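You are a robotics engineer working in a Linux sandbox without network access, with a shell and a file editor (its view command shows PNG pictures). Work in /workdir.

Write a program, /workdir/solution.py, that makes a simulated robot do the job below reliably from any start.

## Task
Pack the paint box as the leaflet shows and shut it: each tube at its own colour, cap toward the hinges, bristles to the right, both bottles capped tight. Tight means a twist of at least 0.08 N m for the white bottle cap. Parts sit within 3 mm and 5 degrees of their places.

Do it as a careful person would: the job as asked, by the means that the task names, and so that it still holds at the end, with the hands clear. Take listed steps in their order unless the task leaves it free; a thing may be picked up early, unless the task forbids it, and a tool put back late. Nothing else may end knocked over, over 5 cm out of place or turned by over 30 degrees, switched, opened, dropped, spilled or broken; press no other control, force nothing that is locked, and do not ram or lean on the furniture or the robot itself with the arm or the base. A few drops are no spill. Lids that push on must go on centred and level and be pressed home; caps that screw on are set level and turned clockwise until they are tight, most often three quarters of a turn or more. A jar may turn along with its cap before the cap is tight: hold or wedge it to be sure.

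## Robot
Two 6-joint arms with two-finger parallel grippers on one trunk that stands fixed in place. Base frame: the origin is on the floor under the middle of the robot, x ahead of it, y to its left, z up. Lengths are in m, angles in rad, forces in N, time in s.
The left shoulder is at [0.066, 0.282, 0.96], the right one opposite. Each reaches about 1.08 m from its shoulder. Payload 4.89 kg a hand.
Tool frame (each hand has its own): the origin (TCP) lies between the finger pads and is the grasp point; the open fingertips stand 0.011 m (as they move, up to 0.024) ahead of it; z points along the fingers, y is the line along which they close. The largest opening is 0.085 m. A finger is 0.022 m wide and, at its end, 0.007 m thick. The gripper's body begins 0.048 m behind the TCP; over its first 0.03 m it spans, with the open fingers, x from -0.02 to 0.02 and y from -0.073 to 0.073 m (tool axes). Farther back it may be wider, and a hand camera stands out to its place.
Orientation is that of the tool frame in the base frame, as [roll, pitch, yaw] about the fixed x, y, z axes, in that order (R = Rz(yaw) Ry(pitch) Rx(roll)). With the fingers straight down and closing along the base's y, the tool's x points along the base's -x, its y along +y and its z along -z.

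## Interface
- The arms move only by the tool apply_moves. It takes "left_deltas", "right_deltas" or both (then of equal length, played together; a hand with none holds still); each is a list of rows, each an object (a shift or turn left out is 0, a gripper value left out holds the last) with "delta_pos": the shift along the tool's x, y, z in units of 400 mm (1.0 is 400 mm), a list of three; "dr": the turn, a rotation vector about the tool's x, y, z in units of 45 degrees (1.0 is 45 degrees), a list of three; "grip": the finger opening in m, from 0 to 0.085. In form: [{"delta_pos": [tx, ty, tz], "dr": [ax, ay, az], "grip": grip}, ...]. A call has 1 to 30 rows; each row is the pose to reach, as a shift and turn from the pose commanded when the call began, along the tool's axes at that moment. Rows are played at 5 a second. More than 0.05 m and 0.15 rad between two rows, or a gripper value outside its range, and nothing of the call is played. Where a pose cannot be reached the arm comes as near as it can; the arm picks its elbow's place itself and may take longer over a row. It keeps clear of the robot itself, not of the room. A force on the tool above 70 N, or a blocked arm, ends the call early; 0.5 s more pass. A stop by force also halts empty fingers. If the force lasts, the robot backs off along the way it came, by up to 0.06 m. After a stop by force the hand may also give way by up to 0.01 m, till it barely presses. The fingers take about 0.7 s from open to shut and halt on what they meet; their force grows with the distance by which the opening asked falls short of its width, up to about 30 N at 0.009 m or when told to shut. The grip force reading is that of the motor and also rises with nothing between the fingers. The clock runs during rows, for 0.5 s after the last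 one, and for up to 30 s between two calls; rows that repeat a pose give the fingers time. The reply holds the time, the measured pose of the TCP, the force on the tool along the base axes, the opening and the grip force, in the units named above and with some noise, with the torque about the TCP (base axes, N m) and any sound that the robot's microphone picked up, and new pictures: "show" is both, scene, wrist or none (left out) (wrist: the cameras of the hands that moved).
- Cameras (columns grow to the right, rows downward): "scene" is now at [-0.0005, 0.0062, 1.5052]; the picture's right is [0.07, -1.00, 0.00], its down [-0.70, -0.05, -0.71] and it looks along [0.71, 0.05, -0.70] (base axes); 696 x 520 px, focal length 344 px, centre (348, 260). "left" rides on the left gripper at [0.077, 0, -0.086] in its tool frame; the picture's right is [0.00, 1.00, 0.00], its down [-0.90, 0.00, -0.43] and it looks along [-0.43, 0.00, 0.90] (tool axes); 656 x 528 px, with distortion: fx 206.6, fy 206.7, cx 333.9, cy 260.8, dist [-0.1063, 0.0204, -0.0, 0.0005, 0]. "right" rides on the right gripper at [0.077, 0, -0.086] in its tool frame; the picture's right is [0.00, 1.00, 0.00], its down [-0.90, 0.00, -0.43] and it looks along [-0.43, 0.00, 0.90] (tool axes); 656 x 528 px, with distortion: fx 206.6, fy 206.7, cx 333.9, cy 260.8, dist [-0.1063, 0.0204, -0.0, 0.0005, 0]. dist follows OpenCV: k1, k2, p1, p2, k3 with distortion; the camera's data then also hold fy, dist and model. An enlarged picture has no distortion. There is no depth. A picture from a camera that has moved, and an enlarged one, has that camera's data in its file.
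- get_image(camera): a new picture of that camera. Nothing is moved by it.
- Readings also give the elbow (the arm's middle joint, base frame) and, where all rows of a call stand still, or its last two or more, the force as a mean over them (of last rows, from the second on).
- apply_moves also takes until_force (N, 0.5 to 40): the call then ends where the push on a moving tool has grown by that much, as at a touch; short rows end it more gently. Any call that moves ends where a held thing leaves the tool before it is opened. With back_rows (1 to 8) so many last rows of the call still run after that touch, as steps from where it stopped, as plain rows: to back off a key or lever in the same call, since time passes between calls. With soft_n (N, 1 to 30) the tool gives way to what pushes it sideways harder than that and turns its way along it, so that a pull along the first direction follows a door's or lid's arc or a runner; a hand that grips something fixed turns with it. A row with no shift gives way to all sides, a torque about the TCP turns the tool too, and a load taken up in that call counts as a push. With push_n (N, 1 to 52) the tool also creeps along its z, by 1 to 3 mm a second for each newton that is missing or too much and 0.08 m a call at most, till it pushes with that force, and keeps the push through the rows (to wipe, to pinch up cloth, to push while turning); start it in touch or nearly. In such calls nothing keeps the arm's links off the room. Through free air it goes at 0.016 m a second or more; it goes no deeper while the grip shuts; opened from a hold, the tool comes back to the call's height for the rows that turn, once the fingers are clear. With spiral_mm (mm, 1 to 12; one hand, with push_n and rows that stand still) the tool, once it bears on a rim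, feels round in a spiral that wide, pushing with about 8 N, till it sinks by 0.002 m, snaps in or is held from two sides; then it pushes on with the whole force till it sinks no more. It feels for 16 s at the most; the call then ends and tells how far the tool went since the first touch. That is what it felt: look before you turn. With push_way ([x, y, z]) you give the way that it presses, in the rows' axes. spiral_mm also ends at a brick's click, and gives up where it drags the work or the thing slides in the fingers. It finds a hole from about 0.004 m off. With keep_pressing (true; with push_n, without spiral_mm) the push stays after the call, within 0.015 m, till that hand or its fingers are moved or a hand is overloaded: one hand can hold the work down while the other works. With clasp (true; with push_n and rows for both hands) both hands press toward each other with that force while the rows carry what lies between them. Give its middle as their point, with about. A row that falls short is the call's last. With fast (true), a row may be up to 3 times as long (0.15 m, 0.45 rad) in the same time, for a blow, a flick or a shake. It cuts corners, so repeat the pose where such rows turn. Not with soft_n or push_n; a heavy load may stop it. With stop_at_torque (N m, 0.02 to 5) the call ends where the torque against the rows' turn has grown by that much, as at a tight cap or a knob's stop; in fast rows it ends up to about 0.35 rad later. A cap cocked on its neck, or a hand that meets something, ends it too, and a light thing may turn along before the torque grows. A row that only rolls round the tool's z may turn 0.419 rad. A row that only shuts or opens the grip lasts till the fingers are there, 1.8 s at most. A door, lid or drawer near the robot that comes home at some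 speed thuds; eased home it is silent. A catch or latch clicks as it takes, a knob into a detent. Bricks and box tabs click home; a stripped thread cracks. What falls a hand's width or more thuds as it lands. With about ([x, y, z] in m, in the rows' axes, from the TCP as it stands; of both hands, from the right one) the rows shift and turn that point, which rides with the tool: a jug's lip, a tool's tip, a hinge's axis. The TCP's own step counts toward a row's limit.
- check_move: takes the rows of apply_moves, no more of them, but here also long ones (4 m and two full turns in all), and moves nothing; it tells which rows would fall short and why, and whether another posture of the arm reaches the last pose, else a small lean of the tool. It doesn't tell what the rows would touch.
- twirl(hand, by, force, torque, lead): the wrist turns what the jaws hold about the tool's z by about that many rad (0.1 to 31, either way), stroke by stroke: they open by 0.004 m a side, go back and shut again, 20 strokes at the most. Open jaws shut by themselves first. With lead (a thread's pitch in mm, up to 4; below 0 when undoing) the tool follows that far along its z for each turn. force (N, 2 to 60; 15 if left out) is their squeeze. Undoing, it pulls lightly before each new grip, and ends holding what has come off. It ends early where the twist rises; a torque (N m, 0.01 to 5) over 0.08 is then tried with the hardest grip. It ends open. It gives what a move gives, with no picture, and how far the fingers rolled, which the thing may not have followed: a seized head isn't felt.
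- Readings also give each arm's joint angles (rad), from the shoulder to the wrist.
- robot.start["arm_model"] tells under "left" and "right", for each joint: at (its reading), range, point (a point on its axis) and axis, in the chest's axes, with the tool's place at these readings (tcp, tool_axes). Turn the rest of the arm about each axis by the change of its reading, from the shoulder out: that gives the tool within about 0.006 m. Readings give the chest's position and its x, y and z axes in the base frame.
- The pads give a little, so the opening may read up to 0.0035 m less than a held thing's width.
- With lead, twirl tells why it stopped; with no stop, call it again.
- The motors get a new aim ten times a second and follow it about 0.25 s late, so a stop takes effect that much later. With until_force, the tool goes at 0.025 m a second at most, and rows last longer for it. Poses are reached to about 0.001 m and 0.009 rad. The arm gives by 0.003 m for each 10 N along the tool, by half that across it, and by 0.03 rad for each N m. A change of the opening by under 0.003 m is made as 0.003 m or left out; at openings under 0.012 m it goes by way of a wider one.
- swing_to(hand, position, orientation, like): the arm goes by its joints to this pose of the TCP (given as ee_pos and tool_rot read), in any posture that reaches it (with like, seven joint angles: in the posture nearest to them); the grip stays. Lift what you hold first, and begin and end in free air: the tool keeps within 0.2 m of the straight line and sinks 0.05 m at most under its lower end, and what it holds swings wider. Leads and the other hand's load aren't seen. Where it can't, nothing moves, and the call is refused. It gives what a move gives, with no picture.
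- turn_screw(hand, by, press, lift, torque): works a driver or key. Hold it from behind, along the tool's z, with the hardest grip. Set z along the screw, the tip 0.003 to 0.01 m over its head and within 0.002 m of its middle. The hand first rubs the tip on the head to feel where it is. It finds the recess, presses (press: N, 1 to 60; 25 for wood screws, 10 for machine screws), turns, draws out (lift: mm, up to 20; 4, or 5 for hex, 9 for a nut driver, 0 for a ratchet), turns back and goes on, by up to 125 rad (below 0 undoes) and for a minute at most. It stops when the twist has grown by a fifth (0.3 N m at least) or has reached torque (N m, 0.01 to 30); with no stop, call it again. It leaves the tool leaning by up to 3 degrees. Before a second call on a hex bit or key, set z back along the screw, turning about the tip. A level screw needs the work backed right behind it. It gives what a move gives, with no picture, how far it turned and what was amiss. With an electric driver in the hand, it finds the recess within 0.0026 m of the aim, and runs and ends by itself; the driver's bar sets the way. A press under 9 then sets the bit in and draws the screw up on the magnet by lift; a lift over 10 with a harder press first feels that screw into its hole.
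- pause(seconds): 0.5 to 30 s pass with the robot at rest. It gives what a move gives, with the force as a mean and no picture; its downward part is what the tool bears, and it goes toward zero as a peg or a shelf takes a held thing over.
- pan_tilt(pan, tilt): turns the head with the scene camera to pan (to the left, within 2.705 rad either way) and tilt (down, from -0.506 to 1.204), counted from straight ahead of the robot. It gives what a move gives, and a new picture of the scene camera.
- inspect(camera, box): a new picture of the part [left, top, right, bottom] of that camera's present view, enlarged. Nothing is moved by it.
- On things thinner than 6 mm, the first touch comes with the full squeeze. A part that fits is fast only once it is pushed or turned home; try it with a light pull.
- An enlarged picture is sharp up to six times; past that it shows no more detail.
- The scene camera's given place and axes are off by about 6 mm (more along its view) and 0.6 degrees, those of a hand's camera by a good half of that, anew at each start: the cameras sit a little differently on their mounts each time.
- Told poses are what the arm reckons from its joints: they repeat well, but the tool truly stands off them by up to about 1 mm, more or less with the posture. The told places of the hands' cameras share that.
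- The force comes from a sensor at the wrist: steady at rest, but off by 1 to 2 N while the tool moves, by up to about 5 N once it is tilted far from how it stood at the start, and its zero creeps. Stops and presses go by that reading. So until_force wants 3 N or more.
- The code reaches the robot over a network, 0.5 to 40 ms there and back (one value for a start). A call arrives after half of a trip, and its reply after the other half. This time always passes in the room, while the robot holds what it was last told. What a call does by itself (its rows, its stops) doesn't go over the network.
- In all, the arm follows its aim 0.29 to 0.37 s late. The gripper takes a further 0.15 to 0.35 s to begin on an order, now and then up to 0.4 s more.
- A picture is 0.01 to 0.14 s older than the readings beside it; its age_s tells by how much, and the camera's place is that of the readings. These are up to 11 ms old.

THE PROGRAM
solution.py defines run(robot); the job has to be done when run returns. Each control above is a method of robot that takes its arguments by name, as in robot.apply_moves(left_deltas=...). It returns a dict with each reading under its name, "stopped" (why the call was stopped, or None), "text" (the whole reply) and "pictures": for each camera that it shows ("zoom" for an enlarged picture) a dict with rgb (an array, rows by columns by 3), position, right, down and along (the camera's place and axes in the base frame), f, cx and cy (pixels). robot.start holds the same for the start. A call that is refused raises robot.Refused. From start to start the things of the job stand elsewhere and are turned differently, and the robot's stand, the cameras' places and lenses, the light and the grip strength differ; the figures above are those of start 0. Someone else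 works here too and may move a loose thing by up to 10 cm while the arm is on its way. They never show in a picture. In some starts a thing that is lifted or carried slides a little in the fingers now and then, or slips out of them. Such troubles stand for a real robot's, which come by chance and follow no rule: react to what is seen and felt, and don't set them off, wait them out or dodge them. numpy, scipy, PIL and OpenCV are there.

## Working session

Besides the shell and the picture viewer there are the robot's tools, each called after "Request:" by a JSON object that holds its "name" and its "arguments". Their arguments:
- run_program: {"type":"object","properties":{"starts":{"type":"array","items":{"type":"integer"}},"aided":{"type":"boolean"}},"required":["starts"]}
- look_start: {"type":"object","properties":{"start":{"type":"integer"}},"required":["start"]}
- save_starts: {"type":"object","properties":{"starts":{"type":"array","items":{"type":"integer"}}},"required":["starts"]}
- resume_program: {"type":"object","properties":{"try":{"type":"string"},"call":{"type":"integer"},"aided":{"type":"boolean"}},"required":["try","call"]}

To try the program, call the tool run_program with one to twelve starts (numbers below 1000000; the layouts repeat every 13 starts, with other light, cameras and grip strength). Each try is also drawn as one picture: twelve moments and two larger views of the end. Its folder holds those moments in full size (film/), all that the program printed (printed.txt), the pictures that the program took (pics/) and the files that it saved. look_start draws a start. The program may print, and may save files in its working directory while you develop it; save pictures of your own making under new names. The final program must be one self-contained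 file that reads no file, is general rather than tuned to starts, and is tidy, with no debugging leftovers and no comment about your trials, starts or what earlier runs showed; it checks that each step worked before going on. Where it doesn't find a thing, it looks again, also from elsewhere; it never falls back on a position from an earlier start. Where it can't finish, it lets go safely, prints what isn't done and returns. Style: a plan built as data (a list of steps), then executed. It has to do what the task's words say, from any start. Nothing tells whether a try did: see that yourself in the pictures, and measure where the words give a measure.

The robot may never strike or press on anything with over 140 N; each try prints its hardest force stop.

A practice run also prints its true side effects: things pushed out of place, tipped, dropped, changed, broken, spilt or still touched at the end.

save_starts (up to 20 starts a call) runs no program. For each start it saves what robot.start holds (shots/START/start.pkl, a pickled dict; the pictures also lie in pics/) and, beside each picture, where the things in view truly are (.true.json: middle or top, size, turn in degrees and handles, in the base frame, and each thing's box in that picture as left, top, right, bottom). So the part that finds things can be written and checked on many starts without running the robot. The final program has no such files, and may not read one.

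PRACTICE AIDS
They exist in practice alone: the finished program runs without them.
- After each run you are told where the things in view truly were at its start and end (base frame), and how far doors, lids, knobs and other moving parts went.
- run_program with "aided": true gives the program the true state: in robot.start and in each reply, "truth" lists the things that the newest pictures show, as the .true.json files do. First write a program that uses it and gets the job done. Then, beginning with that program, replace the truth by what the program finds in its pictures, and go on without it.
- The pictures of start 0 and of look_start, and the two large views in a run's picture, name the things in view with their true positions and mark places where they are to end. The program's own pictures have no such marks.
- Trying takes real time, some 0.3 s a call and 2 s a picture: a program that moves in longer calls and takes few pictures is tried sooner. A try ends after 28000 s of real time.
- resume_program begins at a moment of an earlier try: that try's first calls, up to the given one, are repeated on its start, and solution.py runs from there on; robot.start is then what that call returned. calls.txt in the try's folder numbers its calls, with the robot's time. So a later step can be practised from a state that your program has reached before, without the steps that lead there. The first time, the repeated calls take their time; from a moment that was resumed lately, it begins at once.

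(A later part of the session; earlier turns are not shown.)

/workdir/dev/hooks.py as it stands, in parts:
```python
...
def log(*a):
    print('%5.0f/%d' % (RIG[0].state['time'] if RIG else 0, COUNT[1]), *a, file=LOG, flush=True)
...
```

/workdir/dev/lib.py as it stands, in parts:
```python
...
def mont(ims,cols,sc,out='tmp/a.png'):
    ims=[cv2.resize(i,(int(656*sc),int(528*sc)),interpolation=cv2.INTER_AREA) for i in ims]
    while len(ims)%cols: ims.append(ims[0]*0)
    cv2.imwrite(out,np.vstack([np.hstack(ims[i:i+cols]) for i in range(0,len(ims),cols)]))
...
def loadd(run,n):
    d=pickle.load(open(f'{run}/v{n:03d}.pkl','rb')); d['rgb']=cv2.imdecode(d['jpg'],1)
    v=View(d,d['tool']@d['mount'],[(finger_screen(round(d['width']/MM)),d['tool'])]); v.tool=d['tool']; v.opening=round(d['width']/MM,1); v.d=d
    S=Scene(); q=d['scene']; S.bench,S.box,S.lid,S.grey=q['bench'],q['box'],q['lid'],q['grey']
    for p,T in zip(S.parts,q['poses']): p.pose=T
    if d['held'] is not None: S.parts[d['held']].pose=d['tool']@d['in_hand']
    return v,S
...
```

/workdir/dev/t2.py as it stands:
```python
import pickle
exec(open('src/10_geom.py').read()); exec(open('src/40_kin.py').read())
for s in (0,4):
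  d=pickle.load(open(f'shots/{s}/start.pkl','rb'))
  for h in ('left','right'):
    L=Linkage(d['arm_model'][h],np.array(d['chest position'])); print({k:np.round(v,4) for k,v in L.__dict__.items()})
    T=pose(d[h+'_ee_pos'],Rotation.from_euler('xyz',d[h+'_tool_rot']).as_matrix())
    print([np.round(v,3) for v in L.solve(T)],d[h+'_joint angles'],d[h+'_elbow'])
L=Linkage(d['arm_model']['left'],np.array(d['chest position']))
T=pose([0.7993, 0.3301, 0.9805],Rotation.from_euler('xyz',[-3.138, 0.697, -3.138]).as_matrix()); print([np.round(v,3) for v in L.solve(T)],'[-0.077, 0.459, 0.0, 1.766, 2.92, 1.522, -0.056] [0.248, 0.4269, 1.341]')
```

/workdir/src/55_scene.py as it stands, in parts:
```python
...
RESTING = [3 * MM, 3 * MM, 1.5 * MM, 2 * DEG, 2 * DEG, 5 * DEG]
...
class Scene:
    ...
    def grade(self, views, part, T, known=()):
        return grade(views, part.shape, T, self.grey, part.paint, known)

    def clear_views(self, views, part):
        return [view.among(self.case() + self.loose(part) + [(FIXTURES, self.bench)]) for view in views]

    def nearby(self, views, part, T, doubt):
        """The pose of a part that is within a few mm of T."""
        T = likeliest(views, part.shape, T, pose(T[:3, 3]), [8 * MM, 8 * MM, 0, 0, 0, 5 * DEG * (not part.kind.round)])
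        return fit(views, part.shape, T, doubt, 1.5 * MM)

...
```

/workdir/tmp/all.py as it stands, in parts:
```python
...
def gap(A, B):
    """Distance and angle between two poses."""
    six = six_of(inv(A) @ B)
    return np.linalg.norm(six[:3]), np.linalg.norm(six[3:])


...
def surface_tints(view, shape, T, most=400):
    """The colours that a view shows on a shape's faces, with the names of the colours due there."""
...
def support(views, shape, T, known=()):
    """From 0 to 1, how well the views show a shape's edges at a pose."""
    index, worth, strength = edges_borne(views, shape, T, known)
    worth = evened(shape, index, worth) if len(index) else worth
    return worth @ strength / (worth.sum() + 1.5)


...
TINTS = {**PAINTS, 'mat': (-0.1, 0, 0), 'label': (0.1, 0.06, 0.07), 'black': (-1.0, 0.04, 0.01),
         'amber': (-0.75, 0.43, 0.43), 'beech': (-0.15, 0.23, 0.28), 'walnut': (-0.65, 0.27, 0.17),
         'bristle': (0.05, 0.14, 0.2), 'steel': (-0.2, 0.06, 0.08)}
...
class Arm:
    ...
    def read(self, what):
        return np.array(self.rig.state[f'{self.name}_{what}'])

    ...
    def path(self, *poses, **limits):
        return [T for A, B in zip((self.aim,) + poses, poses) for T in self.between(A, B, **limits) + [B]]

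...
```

```bash
cd /workdir && cat dev/hooks.py dev/lib.py dev/ed.py dev/build.sh dev/res.sh dev/upto.sh; echo ------; cat dev/t34.py; echo ------; cat tmp/t.py; echo -----; cat tmp/t2.py
```

```text
# ================= dev hooks
import pickle, time, sys, traceback
np.set_printoptions(precision=1, suppress=True, linewidth=200)
LOG = open('log.txt', 'w'); COUNT = [0, 0]; RIG = []
def log(*a):
    print('%5.0f/%d' % (RIG[0].state['time'] if RIG else 0, COUNT[1]), *a, file=LOG, flush=True)
def show(T): return np.r_[T[:3, 3] * 1000, Rotation.from_matrix(T[:3, :3]).as_euler('xyz', degrees=True)].round(1)
def dev(T): s = six_of(T); return np.r_[s[:3] * 1000, s[3:] / DEG].round(1)
def tell(h):
    y, l = yaw_and_lean(h.tool); return '%s%s(%.2f,%.2f) y%.0f l%.0f/%.0f o%.0f c%.1f' % (h.arm.name[0], '^' * h.station.airborne, *h.tool[:2, 3], y / DEG, *(l / DEG), (h.opening - h.grip.width) / MM, h.cost)
def wrap(cls, name, after=None, before=None):
    old = getattr(cls, name, None)
    if old is None: return
    def new(self, *a, **k):
        memo = before(self, *a, **k) if before else None
        r = old(self, *a, **k)
        if after: after(self, r, memo, *a, **k)
        return r
    setattr(cls, name, new)
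def _call(self, r, m, control, **k):
    COUNT[1] += 1
    if not RIG: RIG.append(self)
    extra = [l for l in r['text'].split('\n') if l and not l.startswith(('left', 'right', 'time', 'chest', 'head', 'hardest press', 'stops so far'))]
    if extra and control != 'inspect': log('   >', control, ' | '.join(extra).replace('; the commanded pose now lies on the row\'s line, as far along as the tool got', '').replace('the force on the tool changed by as much as was asked', 'touch')[:200])
wrap(Rig, 'call', _call)
TRUTH = []
def vs_truth(part):
    c = [np.array(a['centre']) for a in TRUTH if a['name'].split()[-1] == part.name.split()[-1]]
    if not c or part.pose is None: return ''
    return 'err %s' % min(((part.pose[:3, 3] - p) * 1000 for p in c), key=np.linalg.norm).round(1)
def camera_pose(picture):
    return pose(picture['position'], Rotation.from_matrix(np.stack([picture['right'], picture['down'], picture['along']], axis=1)).as_matrix())
def _look(self, v, m, *a, **k):
    COUNT[0] += 1; v.n = COUNT[0]; TRUTH[:] = self.rig.state.get('truth') or []
    pickle.dump(dict(jpg=cv2.imencode('.jpg', v.rgb, [1, 97])[1], f=v.f, cx=v.centre[0] + .5, cy=v.centre[1] + .5, tool=v.tool, mount=self.mount, width=self.width, arm=self.name, other=(self.other.pose, self.other.width), truth=list(TRUTH), in_hand=self.in_hand, held=self.held and PK[0].scene.parts.index(self.held),
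                     scene=dict(bench=PK[0].scene.bench, box=PK[0].scene.box, lid=PK[0].scene.lid, grey=PK[0].scene.grey, poses=[p.pose for p in PK[0].scene.parts])), open('v%03d.pkl' % v.n, 'wb'))
wrap(Arm, 'look', _look)
PK = []
wrap(Packer, '__init__', lambda self, *a: PK.append(self))
wrap(Route, 'holds', lambda self, r, t0: log('route', self.part.name, '%.0fs' % (time.process_time() - t0), ' | '.join(tell(h) for h in r or [])), lambda self: time.process_time())
GR = []
wrap(Scene, 'grade', lambda self, r, m, *a: GR.append(round(r * 100)))
SU = []; _support = support
def support(*a): r = _support(*a); SU.append(round(r * 100)); return r
wrap(Scene, 'settled', lambda self, r, m, views, part, T: log('  settled v%d' % COUNT[0], part.name, GR[-3:], dev(inv(T) @ r[1])))
wrap(Watcher, 'sight', lambda self, r, m, arm, part, *a: TRUTH and log('   ', vs_truth(part)))
wrap(Arm, 'press', lambda self, r, m, T, f: log('  press', (self.pose - T)[:3, 3] * 1000, self.read('force'), self.read('wrist_torque')))
wrap(Scene, 'find_near', lambda self, r, m, views, part, *a: log('  find_near v%d' % COUNT[0], part.name, sorted(GR[-20:])[-4:], part.pose is not None and show(part.pose), vs_truth(part)))
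wrap(Scene, 'find_parts', lambda self, r, old, *a: log('  found v%d' % COUNT[0], *[(p.name, p.pose is not None and show(p.pose)[:3].round().tolist()) for p in old] if len(old) < 6 else ['missing', [p.name for p in old if p.pose is None]]), lambda self, *a: [p for p in self.parts if p.pose is None])
wrap(Scene, 'refit_box', lambda self, r, old, *a: log('  box v%d' % COUNT[0], r, dev(inv(old) @ self.box)), lambda self, *a: self.box)
wrap(Watcher, 'check_load', lambda self, r, old, arm, *a: log('  load v%d' % COUNT[0], SU[-2:], np.r_[(arm.in_hand - old)[:3, 3] * 1000, dev(arm.in_hand @ inv(old))[3:]], vs_truth(arm.held)), lambda self, arm, *a: arm.in_hand)
wrap(Arm, 'jaws', lambda self, r, m, o: log('  jaws %.1f -> %.1f' % (o / MM, self.width / MM), self.read('gripper_force'), self.read('force')))
wrap(Arm, 'feel', lambda self, r, m, T, *a, **k: log('  feel %.1f' % (r * 1000), (self.pose - T)[:3, 3] * 1000, self.read('force')))
wrap(Handler, 'is_seated', lambda self, r, m, part, seat: part.pose is not None and not any(a.held for a in self.rig.arms) and self.scene.in_box(part.pose) and log('seated', part.name, r, GR[-1:], show(inv(seat.pose) @ inv(self.scene.box) @ part.pose), vs_truth(part)))
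wrap(Packer, 'slide_box', lambda self, r, m, boxes: log('  slid', show(inv(self.scene.bench) @ self.scene.box)))
wrap(Route, 'drag', lambda self, r, m: log('  drag', r and (r[0].name, show(r[1]), r[2] * 1000)))
wrap(Arm, 'play', lambda self, r, m, poses, *a, **k: not self.held and self.width > .055 and self.read('gripper_force') > 12 and log('  play', self.width, self.read('force'), self.read('wrist_torque'), show(inv(PK[0].scene.bench) @ PK[0].scene.box)[[0, 1, 5]]))
_ti = Trouble.__init__
def _trouble(self, *a): _ti(self, *a); log('TROUBLE', *a, GR[-2:], SU[-2:])
Trouble.__init__ = _trouble
def snapshot(pk, i):
    S = pk.scene
    pickle.dump(dict(step=i, call=COUNT[1], bench=S.bench, box=S.box, lid=S.lid, grey=S.grey, poses=[p.pose for p in S.parts], arms=[(a.aim, a.mount, a.held and S.parts.index(a.held), a.in_hand, a.held_width) for a in pk.rig.arms],
                     state={k: v for k, v in pk.rig.state.items() if k != 'pictures'}, lenses={k: {**v, 'rgb': v['rgb'].shape} for k, v in pk.rig.lenses.items()}), open('s%02d.pkl' % i, 'wb'))
RESUME = None
_plan0 = plan
def plan(scene):
    def logged(i, words, action):
        def f(pk, *a):
            snapshot(pk, i); log('== step', i, words); return action(pk, *a)
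        return f
    steps = [(w, logged(i, w, act), *a) for i, (w, act, *a) in enumerate(_plan0(scene))]
    return steps[RESUME['step']:] if RESUME else steps
_pinit = Packer.__init__
def _resumed(self, robot):
    if RESUME:
        class R:
            start = {**RESUME['state'], 'pictures': {k: {**v, 'rgb': np.zeros(v['rgb'], np.uint8)} for k, v in RESUME['lenses'].items()}}
            def __getattr__(s, n): return getattr(robot, n)
        _pinit(self, R()); S = self.scene; COUNT[1] = RESUME['call']
        S.bench, S.box, S.lid, S.grey = (RESUME[k] for k in ('bench', 'box', 'lid', 'grey'))
        for p, T in zip(S.parts, RESUME['poses']): p.pose = T
        for a, (aim, mount, held, in_hand, w) in zip(self.rig.arms, RESUME['arms']):
            a.aim, a.mount, a.held, a.in_hand, a.held_width = aim, mount, None if held is None else S.parts[held], in_hand, w
    else: _pinit(self, robot)
Packer.__init__ = _resumed
import pickle,glob,sys,time,os,json
open('/workdir/tmp/all%d.py'%os.getpid(),'w').write(''.join(open(_f).read() for _f in sorted(glob.glob('/workdir/src/*.py')))); os.replace('/workdir/tmp/all%d.py'%os.getpid(),'/workdir/tmp/all.py'); exec(compile(open('/workdir/tmp/all.py').read(),'/workdir/tmp/all.py','exec'))
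np.set_printoptions(precision=2,suppress=True,linewidth=200)
def loadv(f,mount=MOUNT):
    d=pickle.load(open(f,'rb')); tool=camera_pose(d)@inv(MOUNT)
    v=View(d,tool@mount,[(finger_screen(round(d.get('width',.085)/MM)),tool)]); v.tool=tool; v.truth=d.get('truth'); v.name=f; v.width=d.get('width',.085); return v
def draw(v,items,sc=1,col=(0,255,0)):
    im=cv2.resize(v.rgb[...,::-1],None,fx=sc,fy=sc,interpolation=cv2.INTER_CUBIC).copy()
    for shape,T in items:
        for p in outline(v,shape,T)[1]: cv2.circle(im,tuple(np.round((p+0.5)*sc-0.5).astype(int)),0 if sc<2 else 1,col,-1)
    return im[::-1,::-1]
def mont(ims,cols,sc,out='tmp/a.png'):
    ims=[cv2.resize(i,(int(656*sc),int(528*sc)),interpolation=cv2.INTER_AREA) for i in ims]
    while len(ims)%cols: ims.append(ims[0]*0)
    cv2.imwrite(out,np.vstack([np.hstack(ims[i:i+cols]) for i in range(0,len(ims),cols)]))
def truth(s):
    t=[]
    for f in ('scene','left','right'):
        for a in json.load(open(f'/workdir/shots/{s%13}/pics/000_{f}.true.json'))['things']:
            if not any(a['centre']==b['centre'] for b in t): t.append(a)
    return t
def bench_of(t):
    d={a['name'].split()[1]:a for a in t}
    p,q=np.array(d['violet']['centre'][:2]),np.array(d['divider']['centre'][:2])
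    R=turn('z',np.arctan2(*(q-p)[::-1])-np.arctan2(159,610)); return pose([*p,0.752])@R@shift(.215,.079)
def show(T): return np.r_[T[:3,3]*1000,Rotation.from_matrix(T[:3,:3]).as_euler('xyz',degrees=True)].round(2)
def last_run(s=None):
    return sorted(glob.glob('/workdir/runs/*_start%s'%('*' if s is None else s)))[-1]
def loadd(run,n):
    d=pickle.load(open(f'{run}/v{n:03d}.pkl','rb')); d['rgb']=cv2.imdecode(d['jpg'],1)
    v=View(d,d['tool']@d['mount'],[(finger_screen(round(d['width']/MM)),d['tool'])]); v.tool=d['tool']; v.opening=round(d['width']/MM,1); v.d=d
    S=Scene(); q=d['scene']; S.bench,S.box,S.lid,S.grey=q['bench'],q['box'],q['lid'],q['grey']
    for p,T in zip(S.parts,q['poses']): p.pose=T
    if d['held'] is not None: S.parts[d['held']].pose=d['tool']@d['in_hand']
    return v,S
def dots(v,shape,T,sc=2,pad=25,gain=1.0):
    i,w=support(v,shape,T); im=cv2.resize(np.uint8(255*(v.rgb[...,::-1]/255)**gain),None,fx=sc,fy=sc,interpolation=cv2.INTER_CUBIC); P=(v.project(apply(T,shape.points[i]))+.5)*sc-.5
    for q,k in zip(P,w): cv2.circle(im,tuple(np.round(q).astype(int)),1,(0,255*k,255*(1-k)),-1)
    a=np.maximum(P.min(0)-pad,0).astype(int); b=(P.max(0)+pad).astype(int); return im[a[1]:b[1],a[0]:b[0]][::-1,::-1]
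def row(ims,out='tmp/a.png'):
    H=max(i.shape[0] for i in ims); cv2.imwrite(out,np.hstack([cv2.copyMakeBorder(i,0,H-i.shape[0],0,4,0) for i in ims]))
def dv(T): s=six_of(T); return np.r_[s[:3]*1000,s[3:]/DEG].round(1)
def camera_pose(picture):
    return pose(picture['position'], Rotation.from_matrix(np.stack([picture['right'], picture['down'], picture['along']], axis=1)).as_matrix())
def dots(v,shape,T,sc=2,pad=25,gain=1.0):
    i,px,_,_,w=match(v,shape,T,.6*MM); P=v.project(apply(T,shape.points[i])); w=w/(1+(np.linalg.norm(P-px,axis=1)/max(.9,.45*MM*v.f/gap(v.camera,T)[0]))**4)
    im=cv2.resize(np.uint8(255*(v.rgb[...,::-1]/255)**gain),None,fx=sc,fy=sc,interpolation=cv2.INTER_CUBIC); P=(P+.5)*sc-.5
    for q,k in zip(P,w): cv2.circle(im,tuple(np.round(q).astype(int)),1,(0,255*k,255*(1-k)),-1)
    a=np.maximum(P.min(0)-pad,0).astype(int); b=(P.max(0)+pad).astype(int); return im[a[1]:b[1],a[0]:b[0]][::-1,::-1]
class Dummy:
    def __init__(s,start): s.start=start
def snap(run,n):
    "an offline Packer from a snapshot"
    R=pickle.load(open(sorted(glob.glob('/workdir/runs/*'+run))[-1]+'/s%02d.pkl'%n,'rb'))
    pk=Packer(Dummy({**R['state'],'pictures':R['lenses']})); S=pk.scene
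    S.bench,S.box,S.lid,S.grey=(R[k] for k in ('bench','box','lid','grey'))
    for p,T in zip(S.parts,R['poses']): p.pose=T
    for a,(aim,mount,held,in_hand,w) in zip(pk.rig.arms,R['arms']): a.aim,a.mount,a.held,a.in_hand,a.held_width=aim,mount,None if held is None else S.parts[held],in_hand,w
    return pk
import os; os.chdir('/workdir')
def sub(f,a,b):
    import glob; f=glob.glob('src/%s*'%f)[0] if '/' not in f else f
    s=open(f).read(); assert s.count(a)==1,(f,a[:80],s.count(a)); open(f,'w').write(s.replace(a,b))
def between(f,a,z,b):
    "replace from the start of a up to (not including) z"
    import glob; f=glob.glob('src/%s*'%f)[0] if '/' not in f else f
    s=open(f).read(); assert s.count(a)==1,(f,a[:80],s.count(a)); i=s.index(a); j=s.index(z,i+1) if z else len(s); open(f,'w').write(s[:i]+b+s[j:])
cd /workdir; cat src/*.py dev/hooks.py "$@" > solution.py; python -c "import ast;ast.parse(open('/workdir/solution.py').read())"
# res.sh run step [extra files]: build a solution that resumes at a step; prints the call number
cd /workdir; r=$(ls -d runs/*$1 | tail -1); n=$2; shift; shift
python - <<P > tmp/res.py
import base64,pickle,sys
b=open('$r/s%02d.pkl'%$n,'rb').read(); print('import base64\nRESUME = pickle.loads(base64.b64decode(%r))'%base64.b64encode(b)); print('$r call',pickle.loads(b)['call'],file=sys.stderr)
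P
sh dev/build.sh tmp/res.py "$@"
# upto.sh N : an extra file that keeps only the first N steps of the (resumed) plan
echo "_plan1 = plan
def plan(scene): return _plan1(scene)[:$1]" > /workdir/tmp/upto.py
------
exec(open('dev/lib.py').read())
def tell(h):
    y, l = yaw_and_lean(h.tool); return '%s%s(%.2f,%.2f) y%.0f l%.0f/%.0f o%.0f c%.1f' % (h.arm.name[0], '^' * h.station.airborne, *h.tool[:2, 3], y / DEG, *(l / DEG), (h.opening - h.grip.width) / MM, h.cost)
def route(pk,part,goals):
    t0=time.time(); r=Route(pk.scene,pk.rig.arms,part,goals).holds(); print(part.name,'%.0fs'%(time.time()-t0),' | '.join(tell(h) for h in r or [])); return r
if __name__=='__main__':
  for r in ('019_start8','018_start11','019_start12'):
    pk=snap(r,1); S=pk.scene; print(r,show(inv(S.bench)@S.box),show(inv(S.bench)@S.bar.pose))
    boxes=[pk.box_at(BOX_PIVOT,a) for a in np.linspace(0,np.pi,30)]; swept=[t for b in boxes for t in S.case(b)]
    print([(p.name,round(1000*room(p.shape,p.pose,swept,0.05))) for p in S.parts if room(p.shape,p.pose,swept,0.05)<.05])
    route(pk,S.bar,[Station(s.pose,s.cost,final=True) for s in Route(S,pk.rig.arms,S.bar).free_spots(swept)])
  pk=snap('019_start8',14); S=pk.scene; seat=plan(S)[14][3]; b=S.bottles[1]; print(show(inv(S.bench)@b.pose))
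  route(pk,b,seat.stations(S.box)); S.move_box(S.bench@shift(0,BOX_HOME,0)); route(pk,b,seat.stations(S.box))
  R=Route(S,pk.rig.arms,b,seat.stations(S.box)); st=Station(b.pose); tools,c=R.rough(st)
  for a,t,g in np.argwhere(np.isfinite(c))[:40]:
      T=tools[t,g]; y,l=yaw_and_lean(T); print(a,t,g,'c%.1f y%.0f'%(c[a,t,g],y/DEG),l/DEG,'links %.0f'%(1000*links_room(R.arms[a],T,R.things,PARKING['left'])),['%.1f'%(1000*hand_room(T,R.grips[g].width+.004,[th])) for th in R.things[:3]])
------
__name__='x'; exec(open('dev/t34.py').read())
for r in ('021_start24','021_start21','021_start25'):
  pk=snap(r,1); S=pk.scene
  if r!='021_start25': S.bar.pose=S.laid(BAR,S.bar.pose)
  def slide(boxes):
      c=pk.carrier(boxes); print(' slide',c[0].name,(yaw_and_lean(S.box@c[1])[1]/DEG).round(),show(inv(S.bench)@boxes[-1])[[0,1,5]],'room',min(links_room(c[0],b@c[1],[(BENCH,S.bench)]+S.case(b),PARKING[c[0].other.name]) for b in [S.box]+boxes).round(3),'spare',c[0].spare(np.array([S.box]+boxes)@c[1]).min().round(3)); S.move_box(boxes[-1])
  def adv(part,goals):
      h=route(pk,part,goals); part.pose=h[-1].part_pose
  pk.slide_box=slide; pk.advance=adv; pk.recover=lambda t:1/0; print(r); pk.face_box()
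  for step in plan(S)[2:10]:
      h=Route(S,pk.rig.arms,step[2],step[3].stations(S.box)).holds(); print([round(float(q.cost),1) for q in h or []],end=' '); step[2].pose=S.box@step[3].pose
  print()
-----
__name__='x'; exec(open('dev/t34.py').read())
pk=snap('021_start24',1); S=pk.scene; b=S.bar; print(show(inv(S.bench)@S.box),show(inv(S.bench)@b.pose),S.lid/DEG)
R=Route(S,pk.rig.arms,b); st=Station(b.pose); tools,c=R.rough(st)
for a,t,g in np.argwhere(np.isfinite(c)):
      T=tools[t,g]; y,l=yaw_and_lean(T)
      if R.grips[g].cost>9 and -.5<l[1]<-.2 and t<2: print(a,t,g,'c%.1f y%.0f'%(c[a,t,g],y/DEG),(l/DEG).round(),'links %.0f'%(1000*links_room(R.arms[a],T,R.things,PARKING[R.arms[a].other.name])),['%.1f'%(1000*hand_room(T,R.grips[g].width+.004,[th])) for th in R.things[:3]],R.hold(st,a,g,True) is not None)
arm=pk.rig.left
for y in (None,.05,.06):
  box=S.box if y is None else pk.box_at(y)
  for lean in (-4,-2,0,2):
    grip = BOX_GRIP @ turn('y', lean * DEG) @ shift(z=-tip_ahead(0.06)); print(y,lean,'spare %.1f room %.1f'%(1000*arm.spare(box@grip),1000*links_room(arm,box@grip,[(BENCH,S.bench)]+S.case(box),PARKING['right'])),end='; ')
  print()
```

```bash
cd /workdir && time python tmp/t2.py 2>&1 | tail -40; time python tmp/t.py 2>&1 | tail -20
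```

```text
[  0.65  41.95   0.27   0.01   0.02 178.29] [   0.1  -143.      6.32   -0.39    0.2   179.74] 94.89595399010192
0 0 172 c11.8 y89 [ -1. -14.] links 30 ['-0.2', '20.0', '-1.6'] False
0 0 173 c12.1 y89 [ -1. -20.] links 30 ['-1.7', '20.0', '8.6'] False
0 0 178 c12.3 y89 [ -1. -14.] links 30 ['0.3', '20.0', '-1.5'] False
0 0 179 c12.6 y89 [ -1. -20.] links 30 ['-1.2', '20.0', '8.7'] False
0 0 184 c12.8 y89 [ -1. -14.] links 30 ['0.3', '20.0', '-1.5'] False
0 0 185 c13.1 y89 [ -1. -20.] links 30 ['-1.2', '20.0', '8.7'] False
1 0 172 c11.8 y89 [ -1. -14.] links 30 ['-0.2', '20.0', '-1.6'] False
1 0 173 c12.1 y89 [ -1. -20.] links 30 ['-1.7', '20.0', '8.6'] False
1 0 178 c12.3 y89 [ -1. -14.] links 30 ['0.3', '20.0', '-1.5'] False
1 0 179 c12.6 y89 [ -1. -20.] links 30 ['-1.2', '20.0', '8.7'] False
1 0 184 c12.8 y89 [ -1. -14.] links 30 ['0.3', '20.0', '-1.5'] False
1 0 185 c13.1 y89 [ -1. -20.] links 30 ['-1.2', '20.0', '8.7'] False
None -4 spare -1000.0 room 28.2; None -2 spare -1000.0 room 18.6; None 0 spare -1000.0 room 9.1; None 2 spare -1000.0 room -0.3; 
0.05 -4 spare -1000.0 room 28.2; 0.05 -2 spare -1000.0 room 18.6; 0.05 0 spare -1000.0 room 9.1; 0.05 2 spare -1000.0 room -0.3; 
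0.06 -4 spare -1000.0 room 23.9; 0.06 -2 spare -1000.0 room 18.5; 0.06 0 spare -1000.0 room 9.0; 0.06 2 spare -1000.0 room -0.3; 
021_start24
keeper bar 1s 
Traceback (most recent call last):
  File "/workdir/tmp/t.py", line 9, in <module>
    pk.slide_box=slide; pk.advance=adv; pk.recover=lambda t:1/0; print(r); pk.face_box()
                                                                           ~~~~~~~~~~~^^
  File "/workdir/tmp/all.py", line 1911, in face_box
    self.persist(facing, self.turn_box, 24, 'the box does not face the robot')
    ~~~~~~~~~~~~^^^^^^^^^^^^^^^^^^^^^^^^^^^^^^^^^^^^^^^^^^^^^^^^^^^^^^^^^^^^^^
  File "/workdir/tmp/all.py", line 1797, in persist
    attempt()
    ~~~~~~~^^
  File "/workdir/tmp/all.py", line 1905, in turn_box
    self.advance(blockers[0], goals)
    ~~~~~~~~~~~~^^^^^^^^^^^^^^^^^^^^
  File "/workdir/tmp/t.py", line 8, in adv
    h=route(pk,part,goals); part.pose=h[-1].part_pose
                                      ~^^^^
TypeError: 'NoneType' object is not subscriptable
real	0m1.053s
user	0m1.164s
sys	0m0.053s

real	0m1.992s
user	0m2.139s
sys	0m0.023s
```

```bash
cd /workdir && grep -n "TROUBLE\|== step\|settled\|find_near\|found" runs/021_start21/log.txt | sed -n 1,200p | cut -c1-170 | awk '/step 13/{f=1} f' | head -70
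```

```text
290:  733/449 == step 13 stand a bottle in its socket
292:  733/449 TROUBLE there is no way to move the bottle [63, 75] [79, 75]
294:  740/454   find_near v129 bottle [10, 11, 12, 17] [1030.1  -96.7  755.6  -92.5   89.8  -67.5] err [ 0.1 -0.7 -0.4]
297:  749/458   settled v131 bottle [72, 72, 69] [ 0.2  0.2  0.3  0.1 -0.   0.2]
303:  765/466   find_near v133 bottle [54, 69, 72, 72] [1030.4 -126.5  756.  -139.8   89.9 -114.4] err [ 0.4 -1.5  0. ]
305:  777/471   settled v135 bottle [58, 57, 56] [ 0.   0.4  0.1 -0.1 -0.1  0.1]
314:  806/485   settled v137 bottle [57, 57, 56] [ 0.5  0.2  0.   0.1 -0.   0. ]
327:  835/507   settled v144 bottle [47, 47, 47] [-0.2 -0.   0.1  0.3  0.2 -0.1]
330:  835/507 == step 14 stand a bottle in its socket
332:  841/511   settled v146 bottle [67, 67, 66] [ 2.4 -0.6  0.2  1.8  0.2 -0.8]
345:  867/533   settled v153 bottle [34, 34, 34] [-0.4 -0.   0.3  0.1  0.   0.1]
346:  867/533 TROUBLE the bottle is not where it was [34, 34] [79, 79]
348:  876/540   find_near v156 bottle [34, 51, 51, 51] [765.3 -18.8 783.1   0.1  -0.    6.5] err [-0.7 -0.8  0.1]
350:  876/540 == step 15 screw a cap on tight
352:  887/544   settled v158 cap [24, 24, 34] [-1.8  1.   1.  -0.4 -0.1 -0. ]
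353:  887/544 TROUBLE the cap is not where it was [24, 34] [50, 70]
355:  897/551   find_near v161 cap [37, 38, 74, 79] [ 856.7 -102.9  759.3   -0.2    1.6  -91.5] 
357:  908/555   settled v163 cap [47, 46, 61] [ 0.1  0.1 -0.1  0.2 -1.6  0. ]
376:  994/592   settled v171 cap [50, 50, 69] [ 0.5  0.2 -2.8  2.   0.3 -6.9]
379:  994/592 == step 16 screw a cap on tight
382: 1005/598   settled v173 cap [3, 4, 4] [-7.9 -3.   2.1  0.6 -0.6 -0. ]
383: 1005/598 TROUBLE the cap is not where it was [4, 4] [4, 4]
385: 1015/605   find_near v176 cap [28, 32, 36, 45] [847.3  -6.5 758.    1.8  -2.  -91.5] 
389: 1015/605 TROUBLE there is no way to move the cap [0, 3] [36, 16]
391: 1044/616   found v180 ('cap', [854.0, -164.0, 759.0])
393: 1052/620   settled v182 cap [42, 42, 60] [-0.9  0.9  0.  -0.4  0.2  0. ]
411: 1135/652   settled v190 cap [57, 57, 57] [ -0.3  -0.1  -2.8 179.3  -9.4  -0.4]
419: 1145/656   settled v192 cap [66, 71, 72] [  -0.2    0.1   -0.1 -179.5   -0.1    0.3]
425: 1158/662   settled v194 cap [55, 54, 71] [-0.1  0.7  0.1  0.   0.  60. ]
444: 1192/686 TROUBLE the cap did not go in [54, 71] [74, 78]
460: 1220/707 TROUBLE the cap did not go in [54, 71] [73, 73]
466: 1242/720   find_near v205 cap [30, 32, 34, 35] [615.5  -3.3 786.4   0.6   0.2 -91.5] 
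468: 1254/725   settled v207 cap [53, 55, 71] [-0.8  0.6  0.1 -0.6 -0.2 -0. ]
496: 1326/770   settled v215 cap [50, 51, 71] [ 0.5  1.5 -2.8  1.7  0.9 -7.9]
499: 1326/770 == step 17 lay a brush in the racks
502: 1337/776   settled v217 brush [73, 74, 72] [-1.2  2.1  0.2 -0.2  0.5  0.5]
515: 1365/799   settled v224 brush [51, 58, 57] [-0.5 -0.1  0.3  0.1  0.4  0.3]
518: 1365/799 == step 18 lay a brush in the racks
521: 1378/805   settled v226 brush [70, 69, 64] [-1.3  1.2  0.1 -0.4  0.7  0.5]
534: 1404/826 == step 19 lay a brush in the racks
537: 1418/832   settled v233 brush [69, 69, 70] [-0.9  1.9  0.1  0.5  0.   0.2]
550: 1442/852 == step 20 shut the lid
```

```bash
cd /workdir && cat > tmp/t3.py <<'E'
exec(open('dev/lib.py').read())
run='runs/021_start21'
ims=[]
for ns,idx in (((152,153),9),((157,158),13),((162,163),13)):
  for n in ns:
    v,S=loadd(run,n); p=S.parts[idx]
    vv=S.clear_views([v],p)[0]
    T=S.nearby([vv],p,p.pose,RESTING)
    seen,names=surface_tints(vv,p.shape,T)
    print(n,p.name,'grey',S.grey,'dist %.0f'%(1000*gap(v.camera,T)[0]),[(str(k),(np.median(seen[names==k],axis=0)-S.grey).round(2),int((names==k).sum())) for k in set(names)], 'sup %.2f'%support([vv],p.shape,T),'grade %.2f'%S.grade([vv],p,T))
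    ims.append(v.rgb[::-1,::-1,::-1])
mont(ims,3,.6)
E
python tmp/t3.py
```

```text
152 bottle grey [5.21 0.04 0.08] dist 192 [('label', array([-0.88,  0.26,  0.3 ], dtype=float32), 2), ('amber', array([-0.83,  0.59,  0.85], dtype=float32), 709), ('white', array([ 0.37, -0.04, -0.07], dtype=float32), 112)] sup 0.79 grade 0.29
153 bottle grey [5.21 0.04 0.08] dist 164 [('label', array([-0.79,  0.22,  0.22], dtype=float32), 151), ('amber', array([-1.2 ,  0.58,  0.73], dtype=float32), 1020), ('white', array([-0.52,  0.11,  0.12], dtype=float32), 139)] sup 0.76 grade 0.36
157 cap grey [5.21 0.04 0.08] dist 193 [('white', array([-0.37,  0.12,  0.13], dtype=float32), 1102)] sup 0.69 grade 0.23
158 cap grey [5.21 0.04 0.08] dist 166 [('white', array([-0.42,  0.09,  0.1 ], dtype=float32), 1147)] sup 0.72 grade 0.44
162 cap grey [5.21 0.04 0.08] dist 196 [('white', array([ 0.31, -0.01, -0.02], dtype=float32), 927)] sup 0.76 grade 0.76
163 cap grey [5.21 0.04 0.08] dist 167 [('white', array([-0.51,  0.12,  0.13], dtype=float32), 1054)] sup 0.71 grade 0.36
```

View /workdir/tmp/a.png

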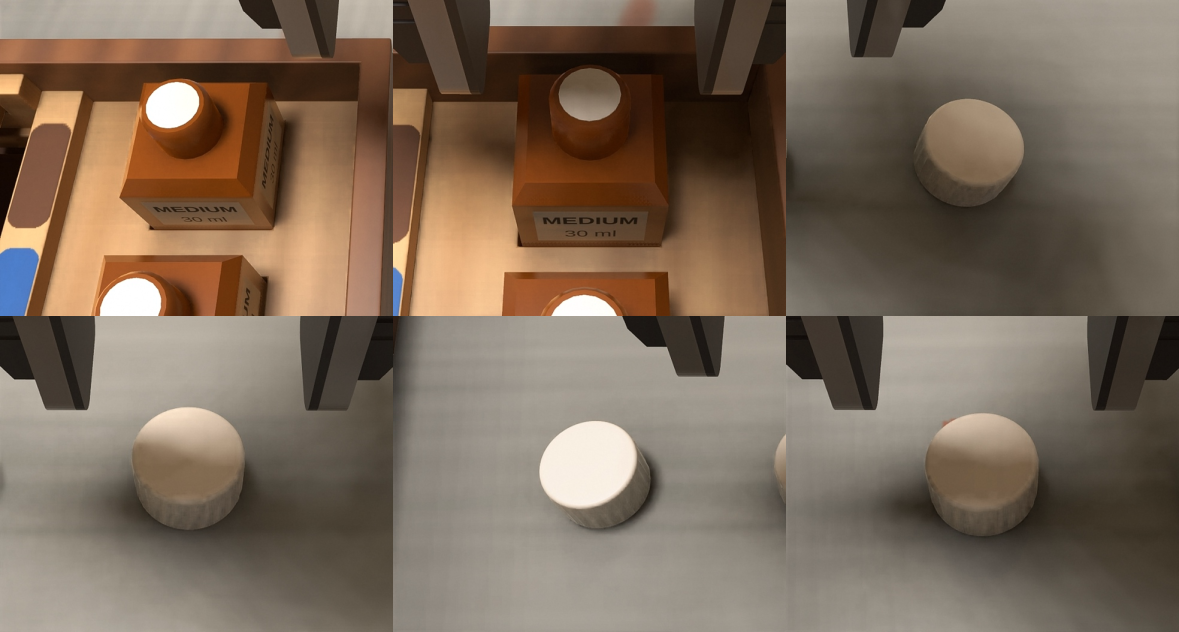

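```bash
cd /workdir && cat > tmp/t3.py <<'E'
exec(open('dev/lib.py').read())
import re,collections
st=collections.defaultdict(list)
for run in sorted(glob.glob('runs/01[7-9]*')+glob.glob('runs/02*')):
  if not os.path.exists(run+'/log.txt'): continue
  for m in re.finditer(r'settled v(\d+) ([a-z ]+) \[',open(run+'/log.txt').read()):
    n,name=int(m[1]),m[2].strip()
    for k in (n-1,n):
      try: v,S=loadd(run,k)
      except Exception as e: continue
      c=[p for p in S.parts if p.name==name and p.pose is not None]
      if not c: continue
      p=min(c,key=lambda p:gap(v.tool,p.pose)[0])
      vv=S.clear_views([v],p)[0]; T=S.nearby([vv],p,p.pose,RESTING)
      if support([vv],p.shape,T)<.5: continue
      seen,names=surface_tints(vv,p.shape,T)
      for q in set(names)-{'any'}:
        if (names==q).sum()>30: st[p.kind.name,p.paint if q=='paint' else str(q)].append(np.median(seen[names==q],axis=0)-S.grey)
for k,a in sorted(st.items()):
  a=np.array(a); print(k,len(a),'due',TINTS.get(k[1]),'p10',np.percentile(a,10,axis=0),'p50',np.median(a,axis=0),'p90',np.percentile(a,90,axis=0))
E
time python tmp/t3.py
```

```text
('bottle', 'amber') 23 due (-0.75, 0.43, 0.43) p10 [-1.35  0.47  0.42] p50 [-1.08  0.51  0.53] p90 [-0.65  0.56  0.71]
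('bottle', 'label') 19 due (0.1, 0.06, 0.07) p10 [-0.75 -0.02 -0.01] p50 [-0.43  0.08  0.1 ] p90 [0.34 0.14 0.16]
('bottle', 'white') 17 due (0.42, 0.03, 0.02) p10 [-0.57 -0.   -0.02] p50 [0.04 0.04 0.03] p90 [0.45 0.15 0.16]
('brush', 'black') 24 due (-1.0, 0.04, 0.01) p10 [-1.46  0.07  0.03] p50 [-1.28  0.08  0.04] p90 [-1.18  0.11  0.07]
('brush', 'bristle') 15 due (0.05, 0.14, 0.2) p10 [-0.16  0.13  0.21] p50 [0.11 0.14 0.23] p90 [0.18 0.18 0.25]
('cap', 'white') 32 due (0.42, 0.03, 0.02) p10 [-0.4  -0.01 -0.02] p50 [0.01 0.07 0.06] p90 [0.37 0.09 0.1 ]
('dipper', 'mirror') 25 due None p10 [-0.76 -0.01 -0.01] p50 [-0.55  0.06  0.08] p90 [-0.28  0.22  0.32]
('dipper', 'steel') 13 due (-0.2, 0.06, 0.08) p10 [-0.6   0.06  0.1 ] p50 [-0.43  0.06  0.1 ] p90 [-0.33  0.19  0.26]
('divider', 'beech') 21 due (-0.15, 0.23, 0.28) p10 [-0.47  0.22  0.29] p50 [-0.3   0.25  0.33] p90 [0.09 0.3  0.4 ]
('keeper bar', 'beech') 38 due (-0.15, 0.23, 0.28) p10 [-0.1   0.18  0.24] p50 [0.03 0.21 0.28] p90 [0.23 0.25 0.32]
('tube', 'black') 199 due (-1.0, 0.04, 0.01) p10 [-1.31  0.04 -0.01] p50 [-1.14  0.06  0.02] p90 [-1.02  0.09  0.06]
('tube', 'blue') 22 due (-0.5, -0.42, -0.48) p10 [-0.96 -0.47 -0.47] p50 [-0.81 -0.46 -0.46] p90 [-0.7  -0.43 -0.44]
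('tube', 'crimson') 22 due (-0.34, 0.78, -0.1) p10 [-0.95  0.94 -0.11] p50 [-0.71  1.   -0.1 ] p90 [-0.56  1.14 -0.08]
('tube', 'label') 219 due (0.1, 0.06, 0.07) p10 [-0.03  0.02  0.03] p50 [0.17 0.08 0.09] p90 [0.44 0.11 0.15]
('tube', 'ochre') 52 due (0, 0.28, 0.5) p10 [-0.24  0.27  0.53] p50 [-0.07  0.29  0.6 ] p90 [0.04 0.35 0.68]
('tube', 'orange') 22 due (-0.24, 0.76, 0.48) p10 [-0.69  0.8   0.52] p50 [-0.54  0.83  0.56] p90 [-0.41  0.85  0.6 ]
('tube', 'umber') 32 due (-0.55, 0.25, 0.16) p10 [-1.09  0.25  0.12] p50 [-0.91  0.32  0.25] p90 [-0.64  0.35  0.29]
('tube', 'violet') 22 due (-0.36, 0.34, -0.55) p10 [-0.83  0.38 -0.61] p50 [-0.71  0.4  -0.6 ] p90 [-0.65  0.41 -0.58]
('tube', 'white') 24 due (0.42, 0.03, 0.02) p10 [0.1  0.02 0.01] p50 [0.36 0.05 0.04] p90 [0.48 0.09 0.09]
('tube', 'yellow') 24 due (0.05, 0.17, 1.14) p10 [-0.38  0.18  1.29] p50 [-0.22  0.21  1.45] p90 [-0.01  0.25  1.6 ]
real	0m55.380s
user	1m35.390s
sys	0m5.599s
```

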